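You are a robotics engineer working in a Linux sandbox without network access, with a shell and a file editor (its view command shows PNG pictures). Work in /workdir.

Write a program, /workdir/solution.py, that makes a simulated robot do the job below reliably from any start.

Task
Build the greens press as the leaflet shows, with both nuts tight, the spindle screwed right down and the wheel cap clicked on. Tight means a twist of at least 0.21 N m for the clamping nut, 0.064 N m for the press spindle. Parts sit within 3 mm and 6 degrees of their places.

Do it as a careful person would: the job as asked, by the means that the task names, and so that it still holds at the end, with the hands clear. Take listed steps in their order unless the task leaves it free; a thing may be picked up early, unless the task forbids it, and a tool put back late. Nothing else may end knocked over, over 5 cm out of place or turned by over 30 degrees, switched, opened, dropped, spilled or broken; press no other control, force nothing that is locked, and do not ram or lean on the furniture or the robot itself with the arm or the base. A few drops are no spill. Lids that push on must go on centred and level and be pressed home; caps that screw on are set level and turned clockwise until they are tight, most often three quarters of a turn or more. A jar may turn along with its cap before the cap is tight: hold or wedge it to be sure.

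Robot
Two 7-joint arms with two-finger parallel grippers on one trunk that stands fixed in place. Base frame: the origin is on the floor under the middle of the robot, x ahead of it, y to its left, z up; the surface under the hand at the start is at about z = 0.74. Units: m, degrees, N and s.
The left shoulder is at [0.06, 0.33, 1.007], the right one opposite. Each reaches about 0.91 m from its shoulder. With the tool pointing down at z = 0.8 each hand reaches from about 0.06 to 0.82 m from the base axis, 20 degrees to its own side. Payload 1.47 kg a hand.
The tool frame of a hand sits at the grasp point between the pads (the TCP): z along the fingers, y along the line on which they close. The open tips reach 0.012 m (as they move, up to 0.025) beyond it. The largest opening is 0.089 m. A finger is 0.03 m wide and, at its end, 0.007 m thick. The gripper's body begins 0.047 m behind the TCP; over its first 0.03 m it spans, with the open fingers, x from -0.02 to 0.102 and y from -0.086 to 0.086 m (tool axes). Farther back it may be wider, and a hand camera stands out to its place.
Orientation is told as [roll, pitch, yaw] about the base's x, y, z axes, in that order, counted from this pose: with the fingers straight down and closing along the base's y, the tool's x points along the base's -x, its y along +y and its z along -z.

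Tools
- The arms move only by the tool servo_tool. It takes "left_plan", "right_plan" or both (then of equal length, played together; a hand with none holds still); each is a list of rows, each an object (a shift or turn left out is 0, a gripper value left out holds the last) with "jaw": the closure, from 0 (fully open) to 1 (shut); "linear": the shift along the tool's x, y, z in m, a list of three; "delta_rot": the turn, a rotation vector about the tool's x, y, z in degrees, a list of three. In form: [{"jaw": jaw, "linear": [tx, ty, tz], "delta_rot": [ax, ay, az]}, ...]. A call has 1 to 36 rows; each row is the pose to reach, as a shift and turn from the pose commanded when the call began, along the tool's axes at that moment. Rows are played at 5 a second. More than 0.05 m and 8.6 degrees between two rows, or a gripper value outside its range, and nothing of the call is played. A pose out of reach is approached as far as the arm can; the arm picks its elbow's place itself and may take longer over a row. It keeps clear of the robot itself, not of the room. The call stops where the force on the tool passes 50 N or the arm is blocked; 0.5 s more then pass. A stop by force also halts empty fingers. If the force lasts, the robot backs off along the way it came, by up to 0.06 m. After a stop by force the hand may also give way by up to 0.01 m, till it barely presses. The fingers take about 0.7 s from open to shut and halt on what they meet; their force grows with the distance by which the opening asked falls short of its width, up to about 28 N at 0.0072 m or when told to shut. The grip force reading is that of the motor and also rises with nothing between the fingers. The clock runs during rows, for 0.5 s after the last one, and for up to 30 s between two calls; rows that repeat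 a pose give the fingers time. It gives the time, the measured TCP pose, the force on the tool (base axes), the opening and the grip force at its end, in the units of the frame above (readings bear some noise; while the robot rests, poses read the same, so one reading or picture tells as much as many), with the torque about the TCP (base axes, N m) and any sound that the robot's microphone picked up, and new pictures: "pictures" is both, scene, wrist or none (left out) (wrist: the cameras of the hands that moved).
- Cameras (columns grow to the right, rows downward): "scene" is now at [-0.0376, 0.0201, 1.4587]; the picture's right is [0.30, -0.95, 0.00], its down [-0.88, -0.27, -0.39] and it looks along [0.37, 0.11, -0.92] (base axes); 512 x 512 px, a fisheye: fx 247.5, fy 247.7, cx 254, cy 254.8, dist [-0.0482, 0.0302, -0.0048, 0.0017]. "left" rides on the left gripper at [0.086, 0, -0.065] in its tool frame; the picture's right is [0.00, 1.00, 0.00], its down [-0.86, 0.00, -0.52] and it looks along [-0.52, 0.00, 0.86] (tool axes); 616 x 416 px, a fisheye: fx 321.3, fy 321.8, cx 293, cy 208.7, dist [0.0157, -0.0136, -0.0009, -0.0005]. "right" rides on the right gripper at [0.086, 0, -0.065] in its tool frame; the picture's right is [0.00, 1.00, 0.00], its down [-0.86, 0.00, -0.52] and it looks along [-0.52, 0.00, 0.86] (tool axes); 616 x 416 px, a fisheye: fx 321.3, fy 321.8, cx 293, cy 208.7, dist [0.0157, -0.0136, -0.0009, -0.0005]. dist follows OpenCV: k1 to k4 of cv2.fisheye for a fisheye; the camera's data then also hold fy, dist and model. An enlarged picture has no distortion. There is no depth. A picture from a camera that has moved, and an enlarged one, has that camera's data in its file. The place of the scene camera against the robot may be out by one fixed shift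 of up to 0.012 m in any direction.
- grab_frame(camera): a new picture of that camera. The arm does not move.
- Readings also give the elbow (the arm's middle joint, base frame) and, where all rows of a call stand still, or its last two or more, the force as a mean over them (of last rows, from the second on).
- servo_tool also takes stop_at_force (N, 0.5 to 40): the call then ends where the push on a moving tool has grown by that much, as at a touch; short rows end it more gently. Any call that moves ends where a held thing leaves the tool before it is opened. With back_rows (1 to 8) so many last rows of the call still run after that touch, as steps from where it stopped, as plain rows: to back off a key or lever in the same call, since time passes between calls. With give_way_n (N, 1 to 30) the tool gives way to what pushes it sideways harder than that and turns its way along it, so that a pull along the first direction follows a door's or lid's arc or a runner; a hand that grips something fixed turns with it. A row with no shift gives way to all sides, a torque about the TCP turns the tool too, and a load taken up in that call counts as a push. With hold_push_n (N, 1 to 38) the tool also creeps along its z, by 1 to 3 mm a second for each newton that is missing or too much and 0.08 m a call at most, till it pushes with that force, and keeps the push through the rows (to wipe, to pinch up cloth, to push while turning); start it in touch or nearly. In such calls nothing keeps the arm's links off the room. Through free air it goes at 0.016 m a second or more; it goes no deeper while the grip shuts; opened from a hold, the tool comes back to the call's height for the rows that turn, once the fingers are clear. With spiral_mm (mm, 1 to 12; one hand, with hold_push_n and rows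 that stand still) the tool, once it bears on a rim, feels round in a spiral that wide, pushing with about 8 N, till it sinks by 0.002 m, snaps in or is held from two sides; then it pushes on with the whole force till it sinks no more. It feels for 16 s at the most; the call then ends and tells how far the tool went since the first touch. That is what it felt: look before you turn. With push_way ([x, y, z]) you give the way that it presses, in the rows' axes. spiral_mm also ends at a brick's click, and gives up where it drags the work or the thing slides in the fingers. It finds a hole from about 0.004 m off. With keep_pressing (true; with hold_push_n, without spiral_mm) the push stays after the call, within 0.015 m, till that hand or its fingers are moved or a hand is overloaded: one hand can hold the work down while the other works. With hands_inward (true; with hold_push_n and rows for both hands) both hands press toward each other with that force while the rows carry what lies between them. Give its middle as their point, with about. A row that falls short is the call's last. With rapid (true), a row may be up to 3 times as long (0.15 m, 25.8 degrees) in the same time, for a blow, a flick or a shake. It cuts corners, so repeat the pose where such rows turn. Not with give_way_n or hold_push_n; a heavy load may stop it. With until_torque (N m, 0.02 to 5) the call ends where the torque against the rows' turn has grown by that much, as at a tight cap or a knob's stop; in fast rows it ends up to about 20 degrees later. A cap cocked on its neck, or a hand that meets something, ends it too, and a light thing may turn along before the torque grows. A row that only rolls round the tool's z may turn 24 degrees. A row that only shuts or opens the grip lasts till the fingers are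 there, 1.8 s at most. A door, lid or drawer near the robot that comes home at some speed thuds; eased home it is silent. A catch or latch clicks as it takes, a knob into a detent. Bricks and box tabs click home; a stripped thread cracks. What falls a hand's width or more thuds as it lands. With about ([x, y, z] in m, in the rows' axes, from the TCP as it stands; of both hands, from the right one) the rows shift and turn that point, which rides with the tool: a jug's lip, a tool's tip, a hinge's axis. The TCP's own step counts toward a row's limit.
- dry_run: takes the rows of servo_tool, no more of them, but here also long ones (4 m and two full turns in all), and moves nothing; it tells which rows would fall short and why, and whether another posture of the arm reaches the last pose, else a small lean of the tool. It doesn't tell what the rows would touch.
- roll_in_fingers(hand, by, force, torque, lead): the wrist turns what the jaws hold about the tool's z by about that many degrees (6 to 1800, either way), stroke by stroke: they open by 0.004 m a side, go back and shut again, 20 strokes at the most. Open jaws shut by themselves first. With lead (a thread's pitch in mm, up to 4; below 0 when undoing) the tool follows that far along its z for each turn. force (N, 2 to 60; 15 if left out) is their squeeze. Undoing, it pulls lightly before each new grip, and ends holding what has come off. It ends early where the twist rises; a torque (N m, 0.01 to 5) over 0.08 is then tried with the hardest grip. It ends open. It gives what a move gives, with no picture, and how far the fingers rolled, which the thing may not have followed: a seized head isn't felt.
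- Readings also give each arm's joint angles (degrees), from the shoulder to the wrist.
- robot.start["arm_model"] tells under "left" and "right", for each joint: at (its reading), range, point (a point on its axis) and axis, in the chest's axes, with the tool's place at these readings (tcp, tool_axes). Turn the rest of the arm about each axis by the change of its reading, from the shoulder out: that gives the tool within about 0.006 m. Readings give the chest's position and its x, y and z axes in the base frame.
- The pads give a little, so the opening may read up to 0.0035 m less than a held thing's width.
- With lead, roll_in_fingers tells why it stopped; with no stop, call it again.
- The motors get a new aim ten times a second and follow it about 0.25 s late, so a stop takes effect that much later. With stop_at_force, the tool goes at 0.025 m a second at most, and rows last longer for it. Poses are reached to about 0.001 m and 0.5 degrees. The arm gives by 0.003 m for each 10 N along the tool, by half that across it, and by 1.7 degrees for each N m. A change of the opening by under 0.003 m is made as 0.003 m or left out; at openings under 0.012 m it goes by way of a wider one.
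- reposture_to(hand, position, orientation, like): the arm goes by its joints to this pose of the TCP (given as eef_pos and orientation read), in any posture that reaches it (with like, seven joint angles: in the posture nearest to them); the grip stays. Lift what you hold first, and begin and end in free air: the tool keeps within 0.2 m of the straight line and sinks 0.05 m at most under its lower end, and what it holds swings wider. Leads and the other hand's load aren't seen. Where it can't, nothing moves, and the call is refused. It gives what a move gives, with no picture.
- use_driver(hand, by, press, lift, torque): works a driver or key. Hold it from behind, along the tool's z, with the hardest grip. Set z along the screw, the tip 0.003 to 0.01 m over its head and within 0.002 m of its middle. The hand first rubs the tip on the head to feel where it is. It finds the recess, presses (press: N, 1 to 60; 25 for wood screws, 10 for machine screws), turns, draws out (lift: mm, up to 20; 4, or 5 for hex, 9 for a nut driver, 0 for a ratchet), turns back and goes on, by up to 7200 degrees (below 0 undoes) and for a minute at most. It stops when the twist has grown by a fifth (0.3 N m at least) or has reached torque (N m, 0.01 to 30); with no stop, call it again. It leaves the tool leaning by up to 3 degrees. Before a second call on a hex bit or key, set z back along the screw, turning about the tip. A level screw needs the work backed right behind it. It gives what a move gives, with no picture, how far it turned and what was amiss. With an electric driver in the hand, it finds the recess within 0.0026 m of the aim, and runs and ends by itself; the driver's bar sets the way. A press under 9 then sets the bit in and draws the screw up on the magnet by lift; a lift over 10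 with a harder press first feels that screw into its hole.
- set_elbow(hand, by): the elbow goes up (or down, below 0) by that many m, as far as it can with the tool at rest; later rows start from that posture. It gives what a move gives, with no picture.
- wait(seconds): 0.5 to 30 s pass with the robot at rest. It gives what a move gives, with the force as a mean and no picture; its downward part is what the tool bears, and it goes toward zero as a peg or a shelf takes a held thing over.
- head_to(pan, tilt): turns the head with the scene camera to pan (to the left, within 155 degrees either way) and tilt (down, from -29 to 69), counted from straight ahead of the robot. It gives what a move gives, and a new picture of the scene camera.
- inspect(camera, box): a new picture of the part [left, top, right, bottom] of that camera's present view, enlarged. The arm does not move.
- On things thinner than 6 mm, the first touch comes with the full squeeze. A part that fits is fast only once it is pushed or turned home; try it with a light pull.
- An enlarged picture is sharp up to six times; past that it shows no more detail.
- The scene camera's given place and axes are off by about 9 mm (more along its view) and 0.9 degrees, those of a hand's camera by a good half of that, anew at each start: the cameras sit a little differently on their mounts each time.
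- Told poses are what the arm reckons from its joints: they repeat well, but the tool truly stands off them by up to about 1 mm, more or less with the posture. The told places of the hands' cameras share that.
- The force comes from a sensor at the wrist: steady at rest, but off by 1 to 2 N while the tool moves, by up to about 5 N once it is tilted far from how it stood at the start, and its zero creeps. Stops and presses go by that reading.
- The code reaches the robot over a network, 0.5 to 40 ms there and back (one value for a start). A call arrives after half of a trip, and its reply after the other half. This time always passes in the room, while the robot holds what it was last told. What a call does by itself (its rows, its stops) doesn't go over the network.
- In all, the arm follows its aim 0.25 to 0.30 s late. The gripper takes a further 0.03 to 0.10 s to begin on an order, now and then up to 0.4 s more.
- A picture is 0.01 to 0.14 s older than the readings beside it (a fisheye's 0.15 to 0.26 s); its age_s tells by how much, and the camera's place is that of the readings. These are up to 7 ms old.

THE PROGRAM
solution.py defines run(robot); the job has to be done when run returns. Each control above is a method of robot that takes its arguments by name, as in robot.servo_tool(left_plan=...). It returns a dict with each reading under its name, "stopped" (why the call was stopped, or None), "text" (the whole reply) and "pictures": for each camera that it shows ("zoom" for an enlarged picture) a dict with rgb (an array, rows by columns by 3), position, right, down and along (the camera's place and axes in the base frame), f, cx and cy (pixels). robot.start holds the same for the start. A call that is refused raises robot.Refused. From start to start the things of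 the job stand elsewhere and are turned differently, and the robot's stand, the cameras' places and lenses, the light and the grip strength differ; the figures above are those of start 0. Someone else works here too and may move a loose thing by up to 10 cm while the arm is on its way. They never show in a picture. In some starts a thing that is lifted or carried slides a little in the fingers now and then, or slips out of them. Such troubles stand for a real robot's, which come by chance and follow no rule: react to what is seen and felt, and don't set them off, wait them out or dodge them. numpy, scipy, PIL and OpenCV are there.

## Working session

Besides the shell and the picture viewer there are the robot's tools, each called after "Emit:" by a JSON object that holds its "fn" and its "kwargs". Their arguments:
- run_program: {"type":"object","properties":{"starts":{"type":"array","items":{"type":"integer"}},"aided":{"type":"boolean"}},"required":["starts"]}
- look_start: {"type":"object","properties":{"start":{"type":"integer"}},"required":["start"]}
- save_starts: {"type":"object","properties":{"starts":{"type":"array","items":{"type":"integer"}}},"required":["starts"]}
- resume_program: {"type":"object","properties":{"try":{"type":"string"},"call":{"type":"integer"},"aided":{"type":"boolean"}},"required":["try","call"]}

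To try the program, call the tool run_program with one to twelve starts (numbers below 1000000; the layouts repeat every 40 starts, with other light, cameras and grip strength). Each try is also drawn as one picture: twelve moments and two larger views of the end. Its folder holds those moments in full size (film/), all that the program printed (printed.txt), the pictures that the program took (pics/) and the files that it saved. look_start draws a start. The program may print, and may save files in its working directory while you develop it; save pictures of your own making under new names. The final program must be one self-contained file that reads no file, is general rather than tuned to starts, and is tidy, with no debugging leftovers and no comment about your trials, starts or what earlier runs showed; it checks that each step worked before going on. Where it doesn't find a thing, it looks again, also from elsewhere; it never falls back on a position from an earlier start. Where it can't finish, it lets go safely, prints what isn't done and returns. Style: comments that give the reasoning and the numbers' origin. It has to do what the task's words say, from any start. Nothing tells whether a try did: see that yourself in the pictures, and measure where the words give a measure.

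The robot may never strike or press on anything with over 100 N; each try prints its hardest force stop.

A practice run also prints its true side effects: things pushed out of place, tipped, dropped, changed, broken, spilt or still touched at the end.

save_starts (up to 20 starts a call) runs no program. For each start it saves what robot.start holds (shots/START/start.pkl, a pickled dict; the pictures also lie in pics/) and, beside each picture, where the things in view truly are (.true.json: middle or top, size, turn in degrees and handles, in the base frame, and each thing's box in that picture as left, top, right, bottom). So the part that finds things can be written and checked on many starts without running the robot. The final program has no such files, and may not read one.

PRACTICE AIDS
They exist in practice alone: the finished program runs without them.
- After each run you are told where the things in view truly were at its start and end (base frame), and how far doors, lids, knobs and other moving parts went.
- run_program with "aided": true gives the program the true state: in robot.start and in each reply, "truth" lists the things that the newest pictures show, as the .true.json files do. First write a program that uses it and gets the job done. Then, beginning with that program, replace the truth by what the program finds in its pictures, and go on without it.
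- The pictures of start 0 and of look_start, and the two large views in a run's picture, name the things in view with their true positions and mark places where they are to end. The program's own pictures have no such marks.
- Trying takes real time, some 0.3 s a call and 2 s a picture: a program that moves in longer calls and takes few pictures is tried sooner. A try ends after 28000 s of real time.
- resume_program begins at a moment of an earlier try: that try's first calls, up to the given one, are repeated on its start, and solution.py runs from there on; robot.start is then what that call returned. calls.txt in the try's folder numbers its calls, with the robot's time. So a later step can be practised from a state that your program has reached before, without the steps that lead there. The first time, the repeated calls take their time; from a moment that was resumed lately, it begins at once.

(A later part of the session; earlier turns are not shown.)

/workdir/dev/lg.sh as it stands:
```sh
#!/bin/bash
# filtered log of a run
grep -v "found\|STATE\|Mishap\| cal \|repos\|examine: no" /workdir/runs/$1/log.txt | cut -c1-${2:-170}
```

Emit:
{"fn": "run_program", "kwargs": {"starts": [333,337,335,332]}}

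```text
start 333: the program ran to its end; ended at 640 s after 363 calls; force stops 0; side effects: none; picture: runs/051_start333/film.png
truly, at the start (base frame, m): press stand middle [0.592, 0.15, 0.83], turned -93.0 degrees; drip dish middle [0.604, 0.386, 0.754], turned -94.0 degrees; cross trivet middle [0.473, 0.578, 0.746], turned -80.0 degrees; strainer cup middle [0.415, 0.38, 0.77], turned -85.0 degrees; press plate middle [0.607, -0.067, 0.777], turned -89.0 degrees; long sleeve middle [0.634, 0.591, 0.803], turned -79.0 degrees; cross beam middle [0.332, 0.116, 0.746], turned -86.0 degrees; short spacer middle [0.329, -0.208, 0.748], turned 22.0 degrees; thick washer middle [0.329, -0.071, 0.744], turned -164.0 degrees; long sleeve middle [0.645, 0.536, 0.803], turned -79.0 degrees; cross beam middle [0.421, 0.163, 0.746], turned -97.0 degrees; short spacer middle [0.791, -0.312, 0.748], turned 174.0 degrees; thick washer middle [0.656, -0.18, 0.744], turned -67.0 degrees; square bush middle [0.545, -0.188, 0.753], turned -119.0 degrees; hand wheel middle [0.458, -0.058, 0.749], turned -173.0 degrees; clamping nut middle [0.474, -0.21, 0.748], turned -95.0 degrees
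truly, at the end (base frame, m): press stand middle [0.592, 0.15, 0.83], turned -93.0 degrees; drip dish middle [0.592, 0.15, 0.764], turned -171.0 degrees; cross trivet middle [0.592, 0.149, 0.76], turned -138.0 degrees; strainer cup middle [0.592, 0.151, 0.796], turned -162.0 degrees; press plate middle [0.593, 0.15, 0.807], turned -76.0 degrees; long sleeve middle [0.634, 0.591, 0.803], turned -79.0 degrees; cross beam middle [0.332, 0.116, 0.746], turned -86.0 degrees; short spacer middle [0.329, -0.208, 0.748], turned 22.0 degrees; thick washer middle [0.329, -0.071, 0.744], turned -164.0 degrees; long sleeve middle [0.597, 0.254, 0.805], turned -98.0 degrees; cross beam middle [0.421, 0.163, 0.746], turned -97.0 degrees; short spacer middle [0.791, -0.312, 0.748], turned 174.0 degrees; thick washer middle [0.656, -0.18, 0.744], turned -67.0 degrees; square bush middle [0.545, -0.188, 0.753], turned -119.0 degrees; hand wheel middle [0.458, -0.058, 0.749], turned -173.0 degrees; clamping nut middle [0.474, -0.21, 0.748], turned -95.0 degrees
MODE 1
TROUBLE the drip dish is gone from its place
TROUBLE the cross trivet has been shifted
calls 363 t689 jmax [104.  47.  64. 153.  42.  83. 150.]

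start 337: the program ran to its end; ended at 606 s after 367 calls; force stops 0; side effects: none; picture: runs/051_start337/film.png
truly, at the start (base frame, m): press stand middle [0.64, 0.19, 0.83], turned -88.0 degrees; drip dish middle [0.63, 0.43, 0.754], turned -90.0 degrees; cross trivet middle [0.508, 0.656, 0.746], turned 128.0 degrees; strainer cup middle [0.434, 0.433, 0.77], turned -107.0 degrees; press plate middle [0.636, -0.026, 0.777], turned -88.0 degrees; long sleeve middle [0.657, 0.606, 0.803], turned -85.0 degrees; cross beam middle [0.383, 0.184, 0.746], turned 93.0 degrees; short spacer middle [0.398, -0.13, 0.748], turned -95.0 degrees; thick washer middle [0.484, -0.198, 0.744], turned 64.0 degrees; long sleeve middle [0.663, 0.55, 0.803], turned -85.0 degrees; cross beam middle [0.485, 0.205, 0.746], turned -101.0 degrees; short spacer middle [0.421, -0.201, 0.748], turned 152.0 degrees; thick washer middle [0.612, -0.203, 0.744], turned -4.0 degrees; square bush middle [0.849, -0.047, 0.753], turned 30.0 degrees; hand wheel middle [0.501, -0.044, 0.749], turned -84.0 degrees; clamping nut middle [0.63, -0.131, 0.748], turned 7.0 degrees
truly, at the end (base frame, m): press stand middle [0.64, 0.19, 0.83], turned -88.0 degrees; drip dish middle [0.639, 0.19, 0.764], turned -148.0 degrees; cross trivet middle [0.641, 0.189, 0.76], turned 47.0 degrees; strainer cup middle [0.64, 0.191, 0.796], turned 167.0 degrees; press plate middle [0.639, 0.19, 0.807], turned -71.0 degrees; long sleeve middle [0.657, 0.606, 0.803], turned -85.0 degrees; cross beam middle [0.383, 0.184, 0.746], turned 93.0 degrees; short spacer middle [0.398, -0.13, 0.748], turned -95.0 degrees; thick washer middle [0.484, -0.198, 0.744], turned 64.0 degrees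; long sleeve middle [0.636, 0.295, 0.805], turned -97.0 degrees; cross beam middle [0.485, 0.205, 0.746], turned -101.0 degrees; short spacer middle [0.421, -0.201, 0.748], turned 152.0 degrees; thick washer middle [0.612, -0.203, 0.744], turned -4.0 degrees; square bush middle [0.849, -0.047, 0.753], turned 30.0 degrees; hand wheel middle [0.501, -0.044, 0.749], turned -84.0 degrees; clamping nut middle [0.63, -0.131, 0.748], turned 7.0 degrees
MODE 3
TROUBLE the cross trivet has been shifted
calls 367 t611 jmax [ 96.  50.  67. 148.  35.  84. 139.]

start 335: the program ran to its end; ended at 717 s after 416 calls; force stops 0; side effects: none; picture: runs/051_start335/film.png
truly, at the start (base frame, m): press stand middle [0.681, 0.142, 0.83], turned -81.0 degrees; drip dish middle [0.675, 0.388, 0.754], turned -86.0 degrees; cross trivet middle [0.572, 0.605, 0.746], turned 128.0 degrees; strainer cup middle [0.487, 0.392, 0.77], turned 80.0 degrees; press plate middle [0.676, -0.092, 0.777], turned -87.0 degrees; long sleeve middle [0.754, 0.568, 0.803], turned -87.0 degrees; cross beam middle [0.426, 0.154, 0.746], turned -90.0 degrees; short spacer middle [0.441, -0.217, 0.748], turned 44.0 degrees; thick washer middle [0.691, -0.329, 0.744], turned 8.0 degrees; long sleeve middle [0.757, 0.512, 0.803], turned -87.0 degrees; cross beam middle [0.519, 0.146, 0.746], turned -94.0 degrees; short spacer middle [0.768, -0.156, 0.748], turned 90.0 degrees; thick washer middle [0.513, -0.17, 0.744], turned -178.0 degrees; square bush middle [0.447, -0.112, 0.753], turned 69.0 degrees; hand wheel middle [0.54, -0.075, 0.749], turned -90.0 degrees; clamping nut middle [0.662, -0.248, 0.748], turned -104.0 degrees
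truly, at the end (base frame, m): press stand middle [0.681, 0.142, 0.83], turned -81.0 degrees; drip dish middle [0.681, 0.142, 0.764], turned -166.0 degrees; cross trivet middle [0.681, 0.141, 0.76], turned 54.0 degrees; strainer cup middle [0.681, 0.142, 0.796], turned -23.0 degrees; press plate middle [0.681, 0.142, 0.807], turned -78.0 degrees; long sleeve middle [0.754, 0.568, 0.803], turned -87.0 degrees; cross beam middle [0.426, 0.154, 0.746], turned -90.0 degrees; short spacer middle [0.441, -0.217, 0.748], turned 44.0 degrees; thick washer middle [0.691, -0.329, 0.744], turned 8.0 degrees; long sleeve middle [0.665, 0.246, 0.805], turned -78.0 degrees; cross beam middle [0.519, 0.146, 0.746], turned -94.0 degrees; short spacer middle [0.768, -0.156, 0.748], turned 90.0 degrees; thick washer middle [0.513, -0.17, 0.744], turned -178.0 degrees; square bush middle [0.447, -0.112, 0.753], turned 69.0 degrees; hand wheel middle [0.54, -0.075, 0.749], turned -90.0 degrees; clamping nut middle [0.662, -0.248, 0.748], turned -104.0 degrees
MODE 3
TROUBLE the strainer cup has slipped out
TROUBLE the cross trivet has been shifted
calls 416 t755 jmax [ 68.  54.  54. 142.  42.  84. 139.]

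start 332: the program ran to its end; ended at 1244 s after 636 calls; force stops 0; side effects: none; picture: runs/051_start332/film.png
truly, at the start (base frame, m): press stand middle [0.68, 0.153, 0.83], turned -86.0 degrees; drip dish middle [0.658, 0.386, 0.754], turned -90.0 degrees; cross trivet middle [0.654, 0.583, 0.746], turned 131.0 degrees; strainer cup middle [0.475, 0.352, 0.77], turned -86.0 degrees; press plate middle [0.695, -0.079, 0.777], turned -94.0 degrees; long sleeve middle [0.802, 0.578, 0.803], turned -79.0 degrees; cross beam middle [0.45, 0.116, 0.746], turned -87.0 degrees; short spacer middle [0.406, -0.182, 0.748], turned 143.0 degrees; thick washer middle [0.49, -0.316, 0.744], turned 38.0 degrees; long sleeve middle [0.813, 0.523, 0.803], turned -79.0 degrees; cross beam middle [0.521, 0.128, 0.746], turned -89.0 degrees; short spacer middle [0.444, -0.321, 0.748], turned -1.0 degrees; thick washer middle [0.415, -0.239, 0.744], turned 43.0 degrees; square bush middle [0.483, -0.206, 0.753], turned -147.0 degrees; hand wheel middle [0.555, -0.084, 0.749], turned 92.0 degrees; clamping nut middle [0.643, -0.197, 0.748], turned -26.0 degrees
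truly, at the end (base frame, m): press stand middle [0.68, 0.153, 0.83], turned -86.0 degrees; drip dish middle [0.681, 0.154, 0.764], turned 167.0 degrees; strainer cup middle [0.681, 0.152, 0.796], turned 174.0 degrees; press plate middle [0.68, 0.153, 0.807], turned -75.0 degrees; long sleeve middle [0.674, 0.258, 0.805], turned -90.0 degrees; cross beam middle [0.45, 0.116, 0.746], turned -87.0 degrees; short spacer middle [0.406, -0.182, 0.748], turned 143.0 degrees; thick washer middle [0.49, -0.316, 0.744], turned 38.0 degrees; long sleeve middle [0.456, -0.095, 0.75], turned 45.0 degrees; cross beam middle [0.521, 0.128, 0.746], turned -89.0 degrees; short spacer middle [0.444, -0.321, 0.748], turned -1.0 degrees; thick washer middle [0.415, -0.239, 0.744], turned 43.0 degrees; square bush middle [0.483, -0.206, 0.753], turned -147.0 degrees; hand wheel middle [0.555, -0.084, 0.749], turned 92.0 degrees; clamping nut middle [0.643, -0.197, 0.748], turned -26.0 degrees; clamping nut middle [0.543, -0.285, 0.748], turned -7.0 degrees
MODE 2
TROUBLE the drip dish has been shifted
TROUBLE the cross trivet didn't come along: stopped in row 4 (left hand): the held thing left the tool; the commanded pose is now the measured one
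TROUBLE the drip dish has been shifted
TROUBLE the drip dish didn't come along: stopped in row 4 (left hand): the held thing left the tool; the commanded pose is now the measured one
TROUBLE the cross trivet has slipped out
TROUBLE the long sleeve has slipped out
calls 636 t1377 jmax [ 89.  73.  75. 145.  47.  85. 150.]
```

```bash
cd /workdir; for s in 332; do echo "##### $s"; dev/lg.sh 051_start$s 120 | grep -v "^   #\| sight \| take \|feel_load\|SLID\|CHECK\|locate_st" | cut -c1-150; done; echo; echo "#### 333"; dev/lg.sh 051_start333 150 | head -30
```

```text
##### 332
MODE 2
=== step 0 drip dish t217 call 77
  stand [0.6804 0.1534] 93.75
 pick drip dish left (0.660 0.387 z14 lean0 b-0) [30.  0. -0.] w5 roomy t227 call 85
  o7 let_go dish [0.8 -0.5 0.0|0.0 -0.0 0.0] 0.78
  off [0.6 -0.2 0.0|-0.0 0.0 165.0]
  o9 check_stack dish [0.5 -0.1 0.0|0.0 0.0 0.0] 0.81
=== step 1 cross trivet t259 call 111
 pick cross trivet left (0.656 0.584 z6 lean0 b41) [41.  0. -0.] w12 roomy t259 call 111
  o14 let_go trivet [-1.6 1.4 0.0|0.0 0.0 0.3] 0.71
  off [0.8 1.0 0.0|-0.0 -0.0 -179.7]
  o16 check_stack trivet [1.3 0.5 0.0|0.0 0.0 0.0] 0.78
  o18 check_stack dish [0.6 -0.3 0.0|0.0 0.0 0.0] 0.79
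=== step 2 strainer cup t288 call 136
 pick strainer cup left (0.477 0.353 z30 lean0 b0) [ 0.  0. -0.] w5 roomy t288 call 136
  MISAIMED
  o23 let_go cup [-0.7 -2.0 0.0|0.0 -0.0 0.0] 0.80
 pick strainer cup left (0.675 0.150 z56 lean0 b-86) [-71.   0.  -0.] w5 roomy t319 call 158
  o27 let_go cup [-0.2 0.1 0.0|0.0 0.0 -0.0] 0.79
  off [0.0 -0.8 0.0|0.0 0.0 165.0]
  o29 check_stack cup [0.2 -0.6 0.0|0.0 0.0 0.0] 0.83
  o31 check_stack trivet [0.0 0.0 0.0|0.0 0.0 0.0] 0.00
  o33 check_stack dish [-2.6 -0.8 0.0|0.0 0.0 0.0] 0.79
TROUBLE the drip dish has been shifted
=== step 0 drip dish t349 call 187
  stand [0.6806 0.1536] 93.72
 pick strainer cup left (0.680 0.153 z56 lean0 b94) [-86.   0.  -0.] w5 roomy t359 call 193
 set down (0.493 0.342 z0 lean0 b-180) [-0. -0. -0.] 
  o38 let_go cup [1.0 -0.4 0.0|0.0 0.0 0.0] 0.78
 pick cross trivet left (0.680 0.153 z20 lean0 b139) [-41.   0.  -0.] w12 roomy t382 call 209
TROUBLE the cross trivet didn't come along: stopped in row 4 (left hand): the held thing left the tool; the commanded po
=== step 0 drip dish t393 call 222
  stand [0.6806 0.1534] 93.79
 pick drip dish left (0.678 0.153 z24 lean0 b94) [-71.   0.  -0.] w5 roomy t398 call 228
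  o47 let_go dish [0.2 0.7 0.0|0.0 0.0 -0.0] 0.69
  off [1.0 0.1 0.0|-0.0 0.0 -0.0]
=== step 1 cross trivet t427 call 248
  HUNT cross trivet 15s round 1 0.85(0.686 0.154 z19 lean1 b139) 0.30(0.728 0.202 z19 lean1 b49) 0.22(0.628 0.201 z17 le
  o49 IDENT trivet at [0.686 0.154 0.752] -> 0.82 (0.684 0.154 z20 lean0 b49)  8s
 pick cross trivet left (0.684 0.154 z20 lean0 b139) [-41.   0.  -0.] w12 roomy t548 call 278
  o54 let_go trivet [-1.4 1.1 0.0|0.0 -0.0 0.2] 0.74
  off [-0.5 0.2 0.0|-0.0 -0.0 0.2]
  o56 check_stack trivet [-0.0 -0.5 0.0|0.0 0.0 0.0] 0.81
  o58 check_stack dish [2.0 1.4 0.0|0.0 0.0 0.0] 0.80
TROUBLE the drip dish has been shifted
=== step 0 drip dish t584 call 307
  stand [0.6804 0.1537] 93.90
 pick cross trivet left (0.681 0.153 z20 lean0 b139) [-41.   0.  -0.] w12 roomy t591 call 313
 set down (0.658 0.382 z0 lean0 b-180) [ 0.  0. -0.] 
  o63 let_go trivet [-0.7 0.3 0.0|0.0 0.0 0.4] 0.73
 pick drip dish left (0.683 0.155 z24 lean0 b94) [-86.   0.  -0.] w5 roomy t611 call 329
TROUBLE the drip dish didn't come along: stopped in row 4 (left hand): the held thing left the tool; the commanded pose 
=== step 0 drip dish t623 call 342
  stand [0.6806 0.1534] 93.85
  HUNT drip dish 15s round 2 0.72(0.682 0.155 z25 lean1 b94) 0.20(0.699 0.117 z26 lean2 b-0) 0.14(0.710 -0.077 z24 lean1
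  o69 IDENT dish at [0.682 0.155 0.75 ] -> 0.80 (0.681 0.155 z24 lean0 b-0)  1s
  HUNT cross trivet 16s round 2 0.76(0.660 0.382 z6 lean0 b0) 0.17(0.618 0.736 z6 lean1 b-0) 0.14(0.755 0.737 z3 lean1 b
  o71 IDENT trivet at [0.66  0.382 0.74 ] -> 0.72 (0.659 0.382 z6 lean0 b1)  7s
  o73 IDENT trivet at [0.618 0.736 0.739] -> 0.00 (0.598 0.736 z16 lean9 b88)  6s
  o75 IDENT trivet at [0.755 0.737 0.737] -> 0.00 (0.757 0.727 z29 lean22 b28)  6s
  o77 IDENT trivet at [0.424 0.348 0.751] -> 0.00 (0.409 0.334 z41 lean19 b-28)  6s
  o79 IDENT trivet at [0.519 0.403 0.749] -> 0.00 (0.554 0.400 z42 lean23 b82)  6s
  o81 IDENT trivet at [0.473 0.372 0.748] -> 0.00 (0.435 0.393 z28 lean16 b89)  6s
  o83 IDENT trivet at [0.455 0.353 0.751] -> 0.00 (0.416 0.355 z20 lean3 b30)  7s
  off [0.2 1.1 -0.3|0.0 0.0 0.1]
  o85 check_stack dish [0.3 1.2 0.0|0.0 0.0 0.0] 0.79
=== step 1 cross trivet t888 call 426
 pick cross trivet left (0.659 0.382 z6 lean0 b1) [ 1.  0. -0.] w12 roomy t888 call 426
TROUBLE the cross trivet has slipped out
=== step 1 cross trivet t902 call 440
  HUNT cross trivet 18s round 3 0.68(0.681 0.155 z18 lean0 b49) 0.26(0.725 0.206 z18 lean0 b48) 0.19(0.755 0.815 z7 lean
  o89 IDENT trivet at [0.681 0.155 0.752] -> 0.81 (0.679 0.155 z20 lean0 b49)  9s
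 pick cross trivet left (0.679 0.155 z20 lean0 b49) [-41.  -0.  -0.] w12 roomy t1034 call 466
  o93 let_go trivet [-0.0 0.5 0.0|0.0 0.0 0.0] 0.73
  off [-0.1 0.6 0.0|0.0 0.0 -90.0]
  o95 check_stack trivet [-0.0 0.2 0.0|0.0 0.0 0.0] 0.79
  o97 check_stack dish [0.2 1.1 0.0|0.0 0.0 0.0] 0.79
=== step 2 strainer cup t1062 call 491
 pick strainer cup left (0.496 0.341 z30 lean0 b-180) [ 0.  0. -0.] w5 roomy t1063 call 491
  o102 let_go cup [0.3 0.4 0.0|0.0 0.0 -0.0] 0.84
  off [0.7 -0.6 0.0|0.0 0.0 -0.0]
  o104 check_stack cup [0.9 -0.7 0.0|0.0 0.0 0.0] 0.84
  o106 check_stack trivet [0.0 0.0 0.0|0.0 0.0 0.0] 0.00
  o108 check_stack dish [0.6 0.9 0.0|0.0 0.0 0.0] 0.82
=== step 3 press plate t1091 call 516
 pick press plate left (0.696 -0.079 z37 lean0 b0) [-30.  20.  -0.] w24 roomy t1091 call 516
  o112 let_go plate [0.1 -0.1 0.0|-0.0 0.0 0.0] 0.88
  off [0.4 -0.2 0.0|-0.0 0.0 -75.0]
  o114 check_stack plate [-0.1 0.1 0.0|0.0 0.0 0.0] 0.82
  o116 check_stack cup [0.8 -0.9 0.0|0.0 0.0 0.0] 0.83
  o118 check_stack trivet [0.0 0.0 0.0|0.0 0.0 0.0] 0.00
  o120 check_stack dish [0.5 0.8 0.0|0.0 0.0 0.0] 0.81
=== step 4 long sleeve t1119 call 541
 pick long sleeve left (0.814 0.523 z63 lean0 b0) [15. 30. -0.] w22 roomy t1119 call 541
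TROUBLE the long sleeve has slipped out
  o124 check_stack plate [-0.0 0.1 0.0|0.0 0.0 0.0] 0.82
  o126 check_stack cup [0.8 -0.8 0.0|0.0 0.0 0.0] 0.84
  o128 check_stack trivet [0.0 0.0 0.0|0.0 0.0 0.0] 0.00
  o130 check_stack dish [0.4 0.8 0.0|0.0 0.0 0.0] 0.80
=== step 4 long sleeve t1140 call 561
  HUNT long sleeve 35s round 4 0.93(0.787 0.372 z11 lean89 b-136) 0.82(0.804 0.578 z62 lean0 b-0) 0.58(0.704 0.209 z48 l
  o132 IDENT sleeve at [0.787 0.372 0.739] -> 0.92 (0.785 0.372 z11 lean90 b-136)  5s
  o134 IDENT sleeve at [0.804 0.578 0.747] -> 0.90 (0.802 0.578 z65 lean0 b-0)  6s
 pick long sleeve left (0.785 0.372 z11 lean90 b-136) [44. 10.  0.] w22 roomy t1313 call 597
 set down (0.494 -0.134 z11 lean90 b135) [-45.  10.   0.] 
  o137 let_go sleeve [0.9 0.4 0.0|0.0 0.0 -0.2] 0.97
 pick long sleeve left (0.802 0.578 z65 lean0 b-0) [15. 30.  0.] w22 roomy t1343 call 613
  o141 aim_at stand [0.9 -0.4 0.0|0.0 0.0 0.0] 0.97
  o142 let_go sleeve [-1.1 0.1 0.0|-0.0 0.0 -0.0] 0.97
  off [1.0 0.3 0.0|0.0 0.0 -105.0]
calls 636 t1377 jmax [ 89.  73.  75. 145.  47.  85. 150.]

#### 333
MODE 1
=== step 0 drip dish t240 call 83
  o1 locate_stand stand [-0.5 -1.7 0.0|0.0 0.0 0.0] 0.89
  o2 locate_stand stand [0.1 -1.6 0.0|0.0 0.0 0.0] 0.72
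  stand [0.5912 0.1506] 87.20
 pick drip dish left (0.604 0.388 z14 lean0 b0) [15.  0. -0.] w5 roomy t250 call 91
  o3 sight dish [-8.1 4.2 0.0|0.0 0.0 -0.0] 0.13
  o5 IDENT dish at [0.604 0.388 0.74 ] -> 0.07 (0.650 0.412 z42 lean23 b153)  7s
TROUBLE the drip dish is gone from its place
=== step 0 drip dish t271 call 105
  o6 locate_stand stand [-0.0 0.1 0.0|0.0 0.0 0.0] 0.86
  o7 locate_stand stand [0.0 0.1 0.0|0.0 0.0 0.0] 0.73
  stand [0.5912 0.1507] 87.21
  HUNT drip dish 17s round 1 0.71(0.686 0.435 z16 lean0 b0) 0.28(0.697 0.427 z13 lean1 b-0) 0.23(0.608 -0.060 z24 lean1 b0) 0.21(0.409 0.398 z10 lean1
  o9 IDENT dish at [0.686 0.435 0.741] -> 0.86 (0.685 0.434 z14 lean0 b0)  0s
 pick drip dish left (0.685 0.434 z14 lean0 b0) [ 0. -0. -0.] w5 roomy t390 call 138
  o10 sight dish [-0.0 -0.2 0.0|-0.0 0.0 0.0] 0.72
  o11 take dish [-1.0 -0.2 0.0|-0.0 0.0 0.0] 0.67
  o12 feel_load dish [-0.9 -1.4 0.0|0.0 -0.0 0.1] 0.71
    SLID [-0.2 0.4 0.1|0.4 0.4 0.0] 0.60 w4.6
  o14 let_go dish [-0.3 0.5 0.0|-0.0 0.0 0.0] 0.76
  off [0.1 -0.3 0.0|-0.0 0.0 -165.0]
=== step 1 cross trivet t418 call 158
 pick cross trivet left (0.471 0.579 z6 lean0 b10) [10.  0. -0.] w12 roomy t418 call 158
  o15 sight trivet [0.2 0.0 0.0|0.0 0.0 -0.2] 0.78
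  o16 take trivet [0.1 0.4 0.0|0.0 0.0 0.4] 0.83
  o17 feel_load trivet [-0.4 0.5 0.0|-0.0 -0.0 -0.2] 0.79
  o18 let_go trivet [-0.5 0.1 0.0|0.0 0.0 0.1] 0.73
  off [-0.3 0.2 0.0|-0.0 -0.0 -179.9]
=== step 2 strainer cup t442 call 179
```

```bash
cd /workdir; dev/mk.sh; cp solution.py dev/final_b.py; wc -l solution.py; awk 'length>110{print FILENAME": "FNR": "length}' solution.py; python3 -m pyflakes solution.py 2>&1 | head; grep -n -i "open(\|pickle\|truth\|start [0-9]\|trial\|earlier run\|debug" solution.py; cat src/p1_geom.py src/p3_vision.py
```

```text
2053 solution.py
python3.13: No module named pyflakes
"""Builds the greens press.

Each part has a measured model. The hand cameras are calibrated on the parts themselves; the parts
are then found by their colours and placed by fitting the models' edges to the pictures. The left
hand fits them in the leaflet's order, and the right hand brings those that it can't reach. Every
step is checked by sight, touch or sound. After a mishap the table is looked over again, a part that
has fallen is stood up, and the step is tried anew.
"""
import math
from itertools import product

import cv2
import numpy as np
from scipy.ndimage import maximum_filter1d, minimum_filter1d
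from scipy.optimize import least_squares
from scipy.spatial.transform import Rotation

MM = 0.001
TABLE = 0.74        # height of the table top, from the robot's description


# --------------------------------------------------------------------------
# Poses are 4 x 4 matrices in the base frame; angles are in degrees.
# --------------------------------------------------------------------------

def frame(position=(0, 0, 0), axes=np.eye(3)):
    pose = np.eye(4)
    pose[:3, :3], pose[:3, 3] = axes, position
    return pose


def turn(order, *angles):
    """Turns about the moving axes named in `order`, as a pose."""
    pose = np.eye(4)
    for axis, angle in zip(order, angles):
        i, j = {"X": (1, 2), "Y": (2, 0), "Z": (0, 1)}[axis]
        step, cos, sin = np.eye(4), math.cos(math.radians(angle)), math.sin(math.radians(angle))
        step[i, i], step[i, j], step[j, i], step[j, j] = cos, -sin, sin, cos
        pose = pose @ step
    return pose


def shift(x=0.0, y=0.0, z=0.0):
    return frame((x, y, z))


def standing(x, y, z=TABLE, yaw=0.0):
    return shift(x, y, z) @ turn("Z", yaw)


def small(step):
    """The pose made of a shift (step[:3]) and a rotation vector (step[3:])."""
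    return frame(step[:3], Rotation.from_rotvec(step[3:], degrees=True).as_matrix())


def as_step(pose):
    return np.r_[pose[:3, 3], Rotation.from_matrix(pose[:3, :3]).as_rotvec(degrees=True)]


def inverse(pose):
    return frame(-pose[:3, :3].T @ pose[:3, 3], pose[:3, :3].T)


def carry(pose, points):
    return np.asarray(points, float) @ pose[:3, :3].T + pose[:3, 3]


def bearing(vector):
    return math.degrees(math.atan2(vector[1], vector[0]))


def heading(angle):
    return np.array([math.cos(math.radians(angle)), math.sin(math.radians(angle)), 0.0])


def wrap(angle, period=360.0):
    return (angle + period / 2) % period - period / 2


def lean(pose):
    """How far the z axis of a pose is from upright."""
    return float(np.degrees(np.arccos(np.clip(pose[2, 2], -1, 1))))


def apart(a, b):
    """Distance between two poses, seen from above."""
    return float(np.linalg.norm(a[:2, 3] - b[:2, 3]))


# --------------------------------------------------------------------------
# Pictures, and fitting shapes to the edges in them
# --------------------------------------------------------------------------

# Bounds on (warmth, greenness, lightness): log ratios of the colour channels, counted from
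# those of the blue table, which takes out the camera's colour cast and exposure.
COLOURS = {"table": ((-0.2, -0.07, -9), (0.13, 0.07, 9)),
           "white": ((0.22, -0.08, -0.15), (0.55, 0.08, 9)),
           "black": ((0.13, -0.08, -9), (0.55, 0.08, -0.3)),
           "metal": ((0.13, -0.08, -9), (0.55, 0.08, 9)),
           "green": ((-0.2, 0.12, -9), (0.4, 9, 9)),
           "red": ((0.55, -9, -9), (9, -0.17, 9)),
           "brass": ((0.5, 0.07, -9), (9, 9, 9)),
           "wood": ((0.58, -0.1, -9), (1.25, 0.1, 9))}
BITS = {name: np.uint8(1 << number) for number, name in enumerate(COLOURS)}


class View:
    """A picture with its camera. `hand` holds the balls of the hand that is in it."""

    def __init__(self, picture, fix=np.eye(4), hand=()):
        axes = np.array([picture["right"], picture["down"], picture["along"]], float).T
        self.told = frame(picture["position"], Rotation.from_matrix(axes).as_matrix())
        self.focal = np.array([picture["f"], picture.get("fy", picture["f"])])
        self.centre = np.array([picture["cx"], picture["cy"]])
        self.fisheye = picture.get("dist")
        self.rgb = np.asarray(picture["rgb"])
        # On a log scale an edge between two dark faces counts like one between bright ones.
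        self.tone = cv2.GaussianBlur(np.log(self.rgb.astype(np.float32) + 30), (0, 0), 0.8)
        self.hidden_by = []     # things that may stand in the way
        self.hand = hand
        self.correct(fix)

    def correct(self, fix):
        """Go from the camera's told pose to its true one, and blank out the fingers."""
        self.pose = self.told @ fix
        self.open = np.zeros(self.rgb.shape[:2], np.uint8)
        self.open[3:-3, 3:-3] = 1
        for *centre, radius in self.hand:
            local = carry(inverse(self.pose), centre)
            if local[2] > 0.5 * np.linalg.norm(local) > radius:
                ring = local + (radius + MM) * np.array([heading(a) for a in range(0, 360, 30)])
                cv2.fillConvexPoly(self.open, self.lens(ring).astype(np.int32), 0)

    def hues(self):
        red, green, blue = cv2.split(np.log(cv2.GaussianBlur(self.rgb.astype(np.float32), (0, 0), 0.7) + 12))
        return np.dstack([red - blue, green - (red + blue) / 2, (red + green + blue) / 3])

    def table_hue(self):
        """In a wide view, the table is the bluest large thing in sight."""
        hues = self.hues()
        return np.median(hues[hues[..., 0] < np.percentile(hues[..., 0], 8) + 0.08], axis=0)

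    def colours(self, table_hue):
        """A map of the picture with a bit set for each colour that a pixel may have."""
        hues = self.hues() - table_hue
        return sum(np.all((hues > low) & (hues < high), axis=2) * BITS[name]
                   for name, (low, high) in COLOURS.items())

    def bend(self, angle):
        return 1 + sum(k * angle ** (2 * i + 2) for i, k in enumerate(self.fisheye))

    def lens(self, local):
        """Pixels of points given in the camera's frame."""
        if self.fisheye is None:
            flat = local[..., :2] / np.maximum(local[..., 2:], 1e-6)
        else:
            off = np.linalg.norm(local[..., :2], axis=-1, keepdims=True) + 1e-12
            angle = np.arctan2(off, local[..., 2:])
            flat = local[..., :2] / off * angle * self.bend(np.minimum(angle, 1.3))
        return flat * self.focal + self.centre

    def pixels(self, points):
        return self.lens(carry(inverse(self.pose), points))

    def on_level(self, pixels, z):
        """Where the rays through these pixels meet the height z."""
        flat = (np.asarray(pixels, float) - self.centre) / self.focal
        ahead = np.ones(flat.shape[:-1] + (1,))
        if self.fisheye is not None:
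            angle = bent = np.linalg.norm(flat, axis=-1, keepdims=True) + 1e-12
            for _ in range(6):
                angle = bent / self.bend(angle)
            flat, ahead = flat / bent * np.sin(angle), np.cos(angle)
        rays = np.concatenate([flat, ahead], axis=-1) @ self.pose[:3, :3].T
        return self.pose[:3, 3] + rays * (z - self.pose[2, 3]) / np.minimum(rays[..., 2:], -1e-3)

    def shows(self, pixels):
        """Whether these pixels lie in the picture and clear of the fingers."""
        if not pixels.size:
            return np.zeros(pixels.shape[:-1], bool)
        grid = pixels.reshape(len(pixels), -1, 2).astype(np.float32)
        return cv2.remap(self.open, grid, None, cv2.INTER_NEAREST).reshape(pixels.shape[:-1]) > 0

    def sees(self, points):
        """Whether these points are in the picture, with no other thing in front of them."""
        seen = self.shows(self.pixels(points))
        for other in self.hidden_by:
            seen[seen] = ~other.hides(points[seen], self.pose[:3, 3])
        return seen

    def scale(self, point):
        """Pixels per metre at this point."""
        return self.focal[0] / np.linalg.norm(point - self.pose[:3, 3])

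    def edges(self, shape, pose):
        """The edge points of a shape (in its frame) that this picture should show."""
        spacing = np.clip(shape.radius / 18, 0.8 * MM, 4 * MM)
        points, ways = shape.edges(carry(inverse(pose), self.pose[:3, 3]), spacing)
        keep = self.sees(carry(pose, points))
        return points[keep], ways[keep]

    def outline(self, local_pose, points, ways):
        """Pixels and unit normals of edge points, for a pose in the camera's frame."""
        pixels = self.lens(carry(local_pose, points))
        along = self.lens(carry(local_pose, points + ways * 0.1 * MM)) - pixels
        along /= np.linalg.norm(along, axis=1, keepdims=True) + 1e-12
        return pixels, along[:, ::-1] * (1, -1)

    def nearest_edges(self, pixels, normals, reach):
        """Offset (px) along each normal to the likeliest edge, and how clear that edge is."""
        offsets = np.arange(-int(reach) - 3, int(reach) + 4)
        profile = 0
        for aside in (-1.5, 0, 1.5):        # three lines side by side average the grain away
            start = pixels + aside * normals[:, ::-1] * (1, -1)
            grid = (start[:, None] + offsets[:, None] * normals[:, None]).astype(np.float32)
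            profile = profile + cv2.remap(self.tone, grid, None, cv2.INTER_LINEAR,
                                          borderMode=cv2.BORDER_REPLICATE) / 3
        slope = np.linalg.norm(profile[:, 2:] - profile[:, :-2], axis=2) / 2
        before, here, after = slope[:, :-2], slope[:, 1:-1], slope[:, 2:]
        peak = (here >= before) & (here > after) & (here > 0.012)
        where = offsets[2:-2] + 0.5 * (after - before) / np.maximum(2 * here - before - after, 1e-6)
        clear = peak * here ** 2 / (here ** 2 + 0.035 ** 2)
        best = np.argmax(clear * np.exp(-2 * (where * peak / reach) ** 2), axis=1)
        rows = np.arange(len(pixels))
        return (where * peak)[rows, best], clear[rows, best]

    def edge_field(self, blur):
        """Edge direction at each pixel as a doubled angle, weighted by clearness and spread."""
        gx = cv2.Sobel(self.tone, -1, 1, 0, scale=1 / 8)
        gy = cv2.Sobel(self.tone, -1, 0, 1, scale=1 / 8)
        xx, yy, xy = (gx * gx).sum(2), (gy * gy).sum(2), (gx * gy).sum(2)
        field = np.dstack([xx - yy, 2 * xy]) / (xx + yy + 0.05 ** 2)[..., None]
        return cv2.GaussianBlur(field, (0, 0), blur)


def search(views, shape, guess, span, yaws=(0,), colours=None):
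    """The best pose on a grid of level shifts (up to `span`) and turns about the vertical.

    `colours` are maps of where the views show the shape's colour. They keep a
    wide search from taking shadows and highlights for the outline."""
    step = max(span / 10, 0.5 * MM)
    line = np.arange(-span, span + step / 2, step)
    shifts = np.stack(np.meshgrid(line, line, [0.0]), axis=-1).reshape(-1, 3)
    middle = Thing(shape, guess).middle()
    poses = [shift(*middle) @ turn("Z", yaw) @ shift(*-middle) @ guess for yaw in yaws]
    scores = np.zeros((len(poses), len(shifts))) - 1e-3 * np.linalg.norm(shifts, axis=1)
    for number, view in enumerate(views):
        field = view.edge_field(max(1.0, 0.7 * step * view.scale(guess[:3, 3])))
        for score, pose in zip(scores, poses):
            if colours:
                grid = view.pixels(carry(pose, shape.body[:40]) + shifts[:, None]).astype(np.float32)
                score += 0.3 * cv2.remap(colours[number], grid, None, cv2.INTER_NEAREST).mean(1)
            points, ways = view.edges(shape, pose)
            if len(points) >= 10:
                _, normals = view.outline(inverse(view.pose) @ pose, points, ways)
                doubled = np.c_[normals[:, 0] ** 2 - normals[:, 1] ** 2, 2 * normals.prod(axis=1)]
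                grid = view.pixels(carry(pose, points) + shifts[:, None]).astype(np.float32)
                score += (cv2.remap(field, grid, None, cv2.INTER_LINEAR) * doubled).sum(2).mean(1)
    best_pose, best_shift = np.unravel_index(scores.argmax(), scores.shape)
    return shift(*shifts[best_shift]) @ poses[best_pose]


def adjust(sightings, sigma, reach):
    """Robust least squares on the distances between model edges and picture edges.

    A sighting is (view, shape, place); place(x) gives the shape's pose in that
    camera's frame for the unknowns x, which are expected within `sigma` of 0.
    Edges are first sought within `reach` (m), then ever closer.
    Returns x and the share of the model's edges that the pictures confirm."""
    sigma = np.asarray(sigma, float)
    free, x = np.flatnonzero(sigma), np.zeros(len(sigma))
    support = 0.0
    for stage in np.geomspace(reach, 0.4 * MM, 4):
        samples = [view.edges(shape, view.pose @ place(x)) for view, shape, place in sightings]
        for _ in range(3):
            rows, misses, hits = [np.diag(1 / sigma[free])], [-x[free] / sigma[free]], []
            for (view, _, place), (points, ways) in zip(sightings, samples):
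                if len(points) < 10:
                    continue
                pose = place(x)
                scale = view.focal[0] / np.linalg.norm(carry(pose, points.mean(0)))
                window = max(2.0, stage * scale)
                pixels, normals = view.outline(pose, points, ways)
                offset, clear = view.nearest_edges(pixels, normals, window)
                hits.append((clear > 0.2) & (np.abs(offset) < max(1.2, 0.35 * MM * scale)))
                # Errors along an edge go together: a picture counts as 16 points, each good
                # to a third of the window.
                weight = (np.sqrt(clear * 16 / len(points)) * 3 / window) / (1 + (2 * offset / window) ** 2)
                slopes = []
                for i in free:
                    step = np.eye(len(x))[i] * sigma[i] * 1e-3
                    moved = view.lens(carry(place(x + step), points)) - pixels
                    slopes.append((moved * normals).sum(1) / step[i])
                rows.append(np.array(slopes).T * weight[:, None])
                misses.append(offset * weight)
            x[free] += np.linalg.lstsq(np.vstack(rows), np.concatenate(misses), rcond=None)[0]
            support = float(np.concatenate(hits).mean()) if hits else 0.0
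    return x, support


def fit(views, shape, guess, sigma, reach=2 * MM, pivot=None):
    """Refine a pose. `sigma` tells how far it may shift along and turn about the axes of `pivot`."""
    if pivot is None:
        pivot = frame(carry(guess, (0, 0, shape.height / 2)))

    def moved(x):
        return pivot @ small(x) @ inverse(pivot) @ guess

    x, support = adjust([(v, shape, lambda x, v=v: inverse(v.pose) @ moved(x)) for v in views],
                        sigma, reach)
    return moved(x), support


def identify(views, shape, foot, table_hue, others):
    """How a part has landed near this point: its pose, and the support for it (0 if it isn't there)."""
    colours = [np.sign(view.colours(table_hue) & BITS[shape.colour]) for view in views]

    def resting(axes, point):
        pose = frame(axes=axes[:3, :3])
        return shift(*point - Thing(shape, pose).foot()) @ pose

    def judge(pose, support):
        """A pose that accounts for more edges wins: a part may show all that another way up would."""
        part, edges, own = Thing(shape, pose), 0, [np.zeros(1)]
        for view, colour in zip(views, colours):
            edges += len(view.edges(shape, pose)[0])
            column, row = view.pixels(part.points()[view.sees(part.points())]).astype(int).T
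            own.append(colour[row, column])
        own = np.concatenate(own)
        # A few edges that peep out from behind another thing would match almost anywhere.
        in_sight = len(own) / len(shape.body) / len(views)
        possible = own.mean() > 0.4 and in_sight > 0.4 and part.has_room(others)
        # What seems to float is wrong, unless it lies on a thing that hasn't been found.
        support -= 0.2 * (part.sunk(others, (0, 0, -5)) == 0)
        return edges * (support - 0.3) * own.mean() * (1 if possible else 0.3), support * possible, pose

    def refined(guess, reach):
        return judge(*fit(views, shape, guess, [0.004, 0.004, 0.006, 6, 6, 5], reach))

    def attempt(guess, span, yaws):
        return refined(search(views, shape, guess, span, yaws, colours), span / 5)

    def best(results, count):
        return sorted(results, key=lambda result: -result[0])[:count]

    # First as if it lay level, there or on a flat part; then leaning every way.
    results = best([attempt(resting(rest, foot + (0, 0, lift)), 0.03, shape.yaws(rest, 5 * MM))
                    for rest in (*shape.rests, *shape.falls) for lift in (0, 11 * MM)], 2)
    if results[0][1] < 0.8:
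        tilts = (5, 10, 22) if shape.radius > 0.06 else (10, 22)
        results += [attempt(resting(small(np.r_[0, 0, 0, heading(way) * tilt]) @ pose,
                                    np.r_[Thing(shape, pose).middle()[:2], foot[2]]), 0.015, (-4, 0, 4))
                    for *_, pose in results for tilt in tilts for way in range(0, 360, 60)]
    if best(results, 1)[0][1] < 0.8 and shape.radius < 0.03:
        # A small part may stand at any angle against another.
        floors = [foot, np.r_[foot[:2], TABLE]] if 4 * MM < foot[2] - TABLE < 0.03 else [foot]
        results += [attempt(resting(turn("Y", tilt), floor), 0.02, range(0, 360, 20))
                    for tilt in range(18, 170, 16) for floor in floors]
    if shape.rescues and not shape.reversible:
        # Which end is which, and how it is turned about its own axis, shows in only a few of its edges.
        pose, centre = best(results, 1)[0][2], shift(z=shape.body[:, 2].mean())
        results += [refined(pose @ centre @ turn("XZ", flip, spin) @ inverse(centre), 3 * MM)
                    for flip in (0, 180) for spin in range(0, max(1, shape.period), 15)]
    _, support, pose = best(results, 1)[0]
    if shape.reversible and lean(pose) > 100:
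        pose = pose @ shape.flip
    # What lies nearly in one of its resting poses, or nearly on the table, does so exactly.
    for rest in (*shape.rests, *shape.falls):
        if abs(lean(pose) - lean(rest)) < 2.5:
            middle, up = Thing(shape, pose).middle(), pose[:3, 2]
            righting = small(np.r_[0, 0, 0, heading(bearing(up) + 90) * (lean(rest) - lean(pose))])
            pose = shift(*middle) @ righting @ shift(*-middle) @ pose
            break
    height = Thing(shape, pose).foot()[2] - TABLE
    return shift(z=-height) @ pose if height < 2.5 * MM else pose, support


def edge_turn(views, shape, pose):
    """By how much the straight, level edges of a square thing are turned against this pose.

    On a small square the edges' directions tell that far better than their places do."""
    turns = []
    for view in views:
        points, ways = view.edges(shape, pose)
        points = carry(pose, points[np.abs(ways[:, :2]).max(axis=1) > 0.9999])
        pixels = view.pixels(points)
        field = view.edge_field(0.4 * MM * view.scale(points.mean(0)))
        across, up = cv2.remap(field, pixels[None].astype(np.float32), None, cv2.INTER_LINEAR)[0].T
        normal = np.arctan2(up, across) / 2
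        along = view.on_level(pixels + np.c_[-np.sin(normal), np.cos(normal)], points[:, 2:]) - points
        turns += [wrap(bearing(way) - bearing(pose[:3, 0]), 90) for way in along[np.hypot(across, up) > 0.15]]
    return float(np.median([angle for angle in turns if abs(angle) < 15] or [0]))


def calibrate(views, thing, span):
    """The correction of a hand camera's pose, from views of one thing lying on the table.

    Seen from several sides, the thing seems to stand in several places; the
    correction is the one that makes them agree. It is sought within `span`.
    Also returns the thing's pose and whether the views bear the result out."""
    shape, seen, supports = thing.shape, [], []
    for view in views:
        # Most of the error lies along the view, where it changes the apparent size.
        guesses = [search([view], shape, shift(z=dz) @ thing.pose, 2.5 * span, thing.likely_turns(3))
                   for dz in np.linspace(-span, span, 5)]
        pose, support = max((fit([view], shape, guess, [0.005] * 3 + [0.5, 0.5, 3]) for guess in guesses),
                            key=lambda result: result[1])
        seen.append(inverse(view.pose) @ pose)
        supports.append(support)

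    # The camera's correction, about 5 mm and half a degree by the robot's description,
    # then the thing's shift and turn on the table.
    sigma = np.array([0.006, 0.006, 0.01, 0.5, 0.5, 0.5, 0.02, 0.02, 0, 0, 0, 3])

    def misses(x):      # in units of what one picture and the arm's own reckoning are good to
        return np.array([as_step(inverse(view.pose @ small(x[:6]) @ local) @ thing.pose @ small(x[6:]))
                         for view, local in zip(views, seen)]) / [0.0004, 0.0004, 0.0004, 1, 1, 0.2]

    x = sigma * least_squares(lambda u: np.r_[misses(u * sigma).ravel(), u], np.zeros(12), loss="soft_l1").x
    agreed = min(supports) > 0.6 and np.abs(misses(x)).max() < 5
    return small(x[:6]), thing.pose @ small(x[6:]), agreed
```

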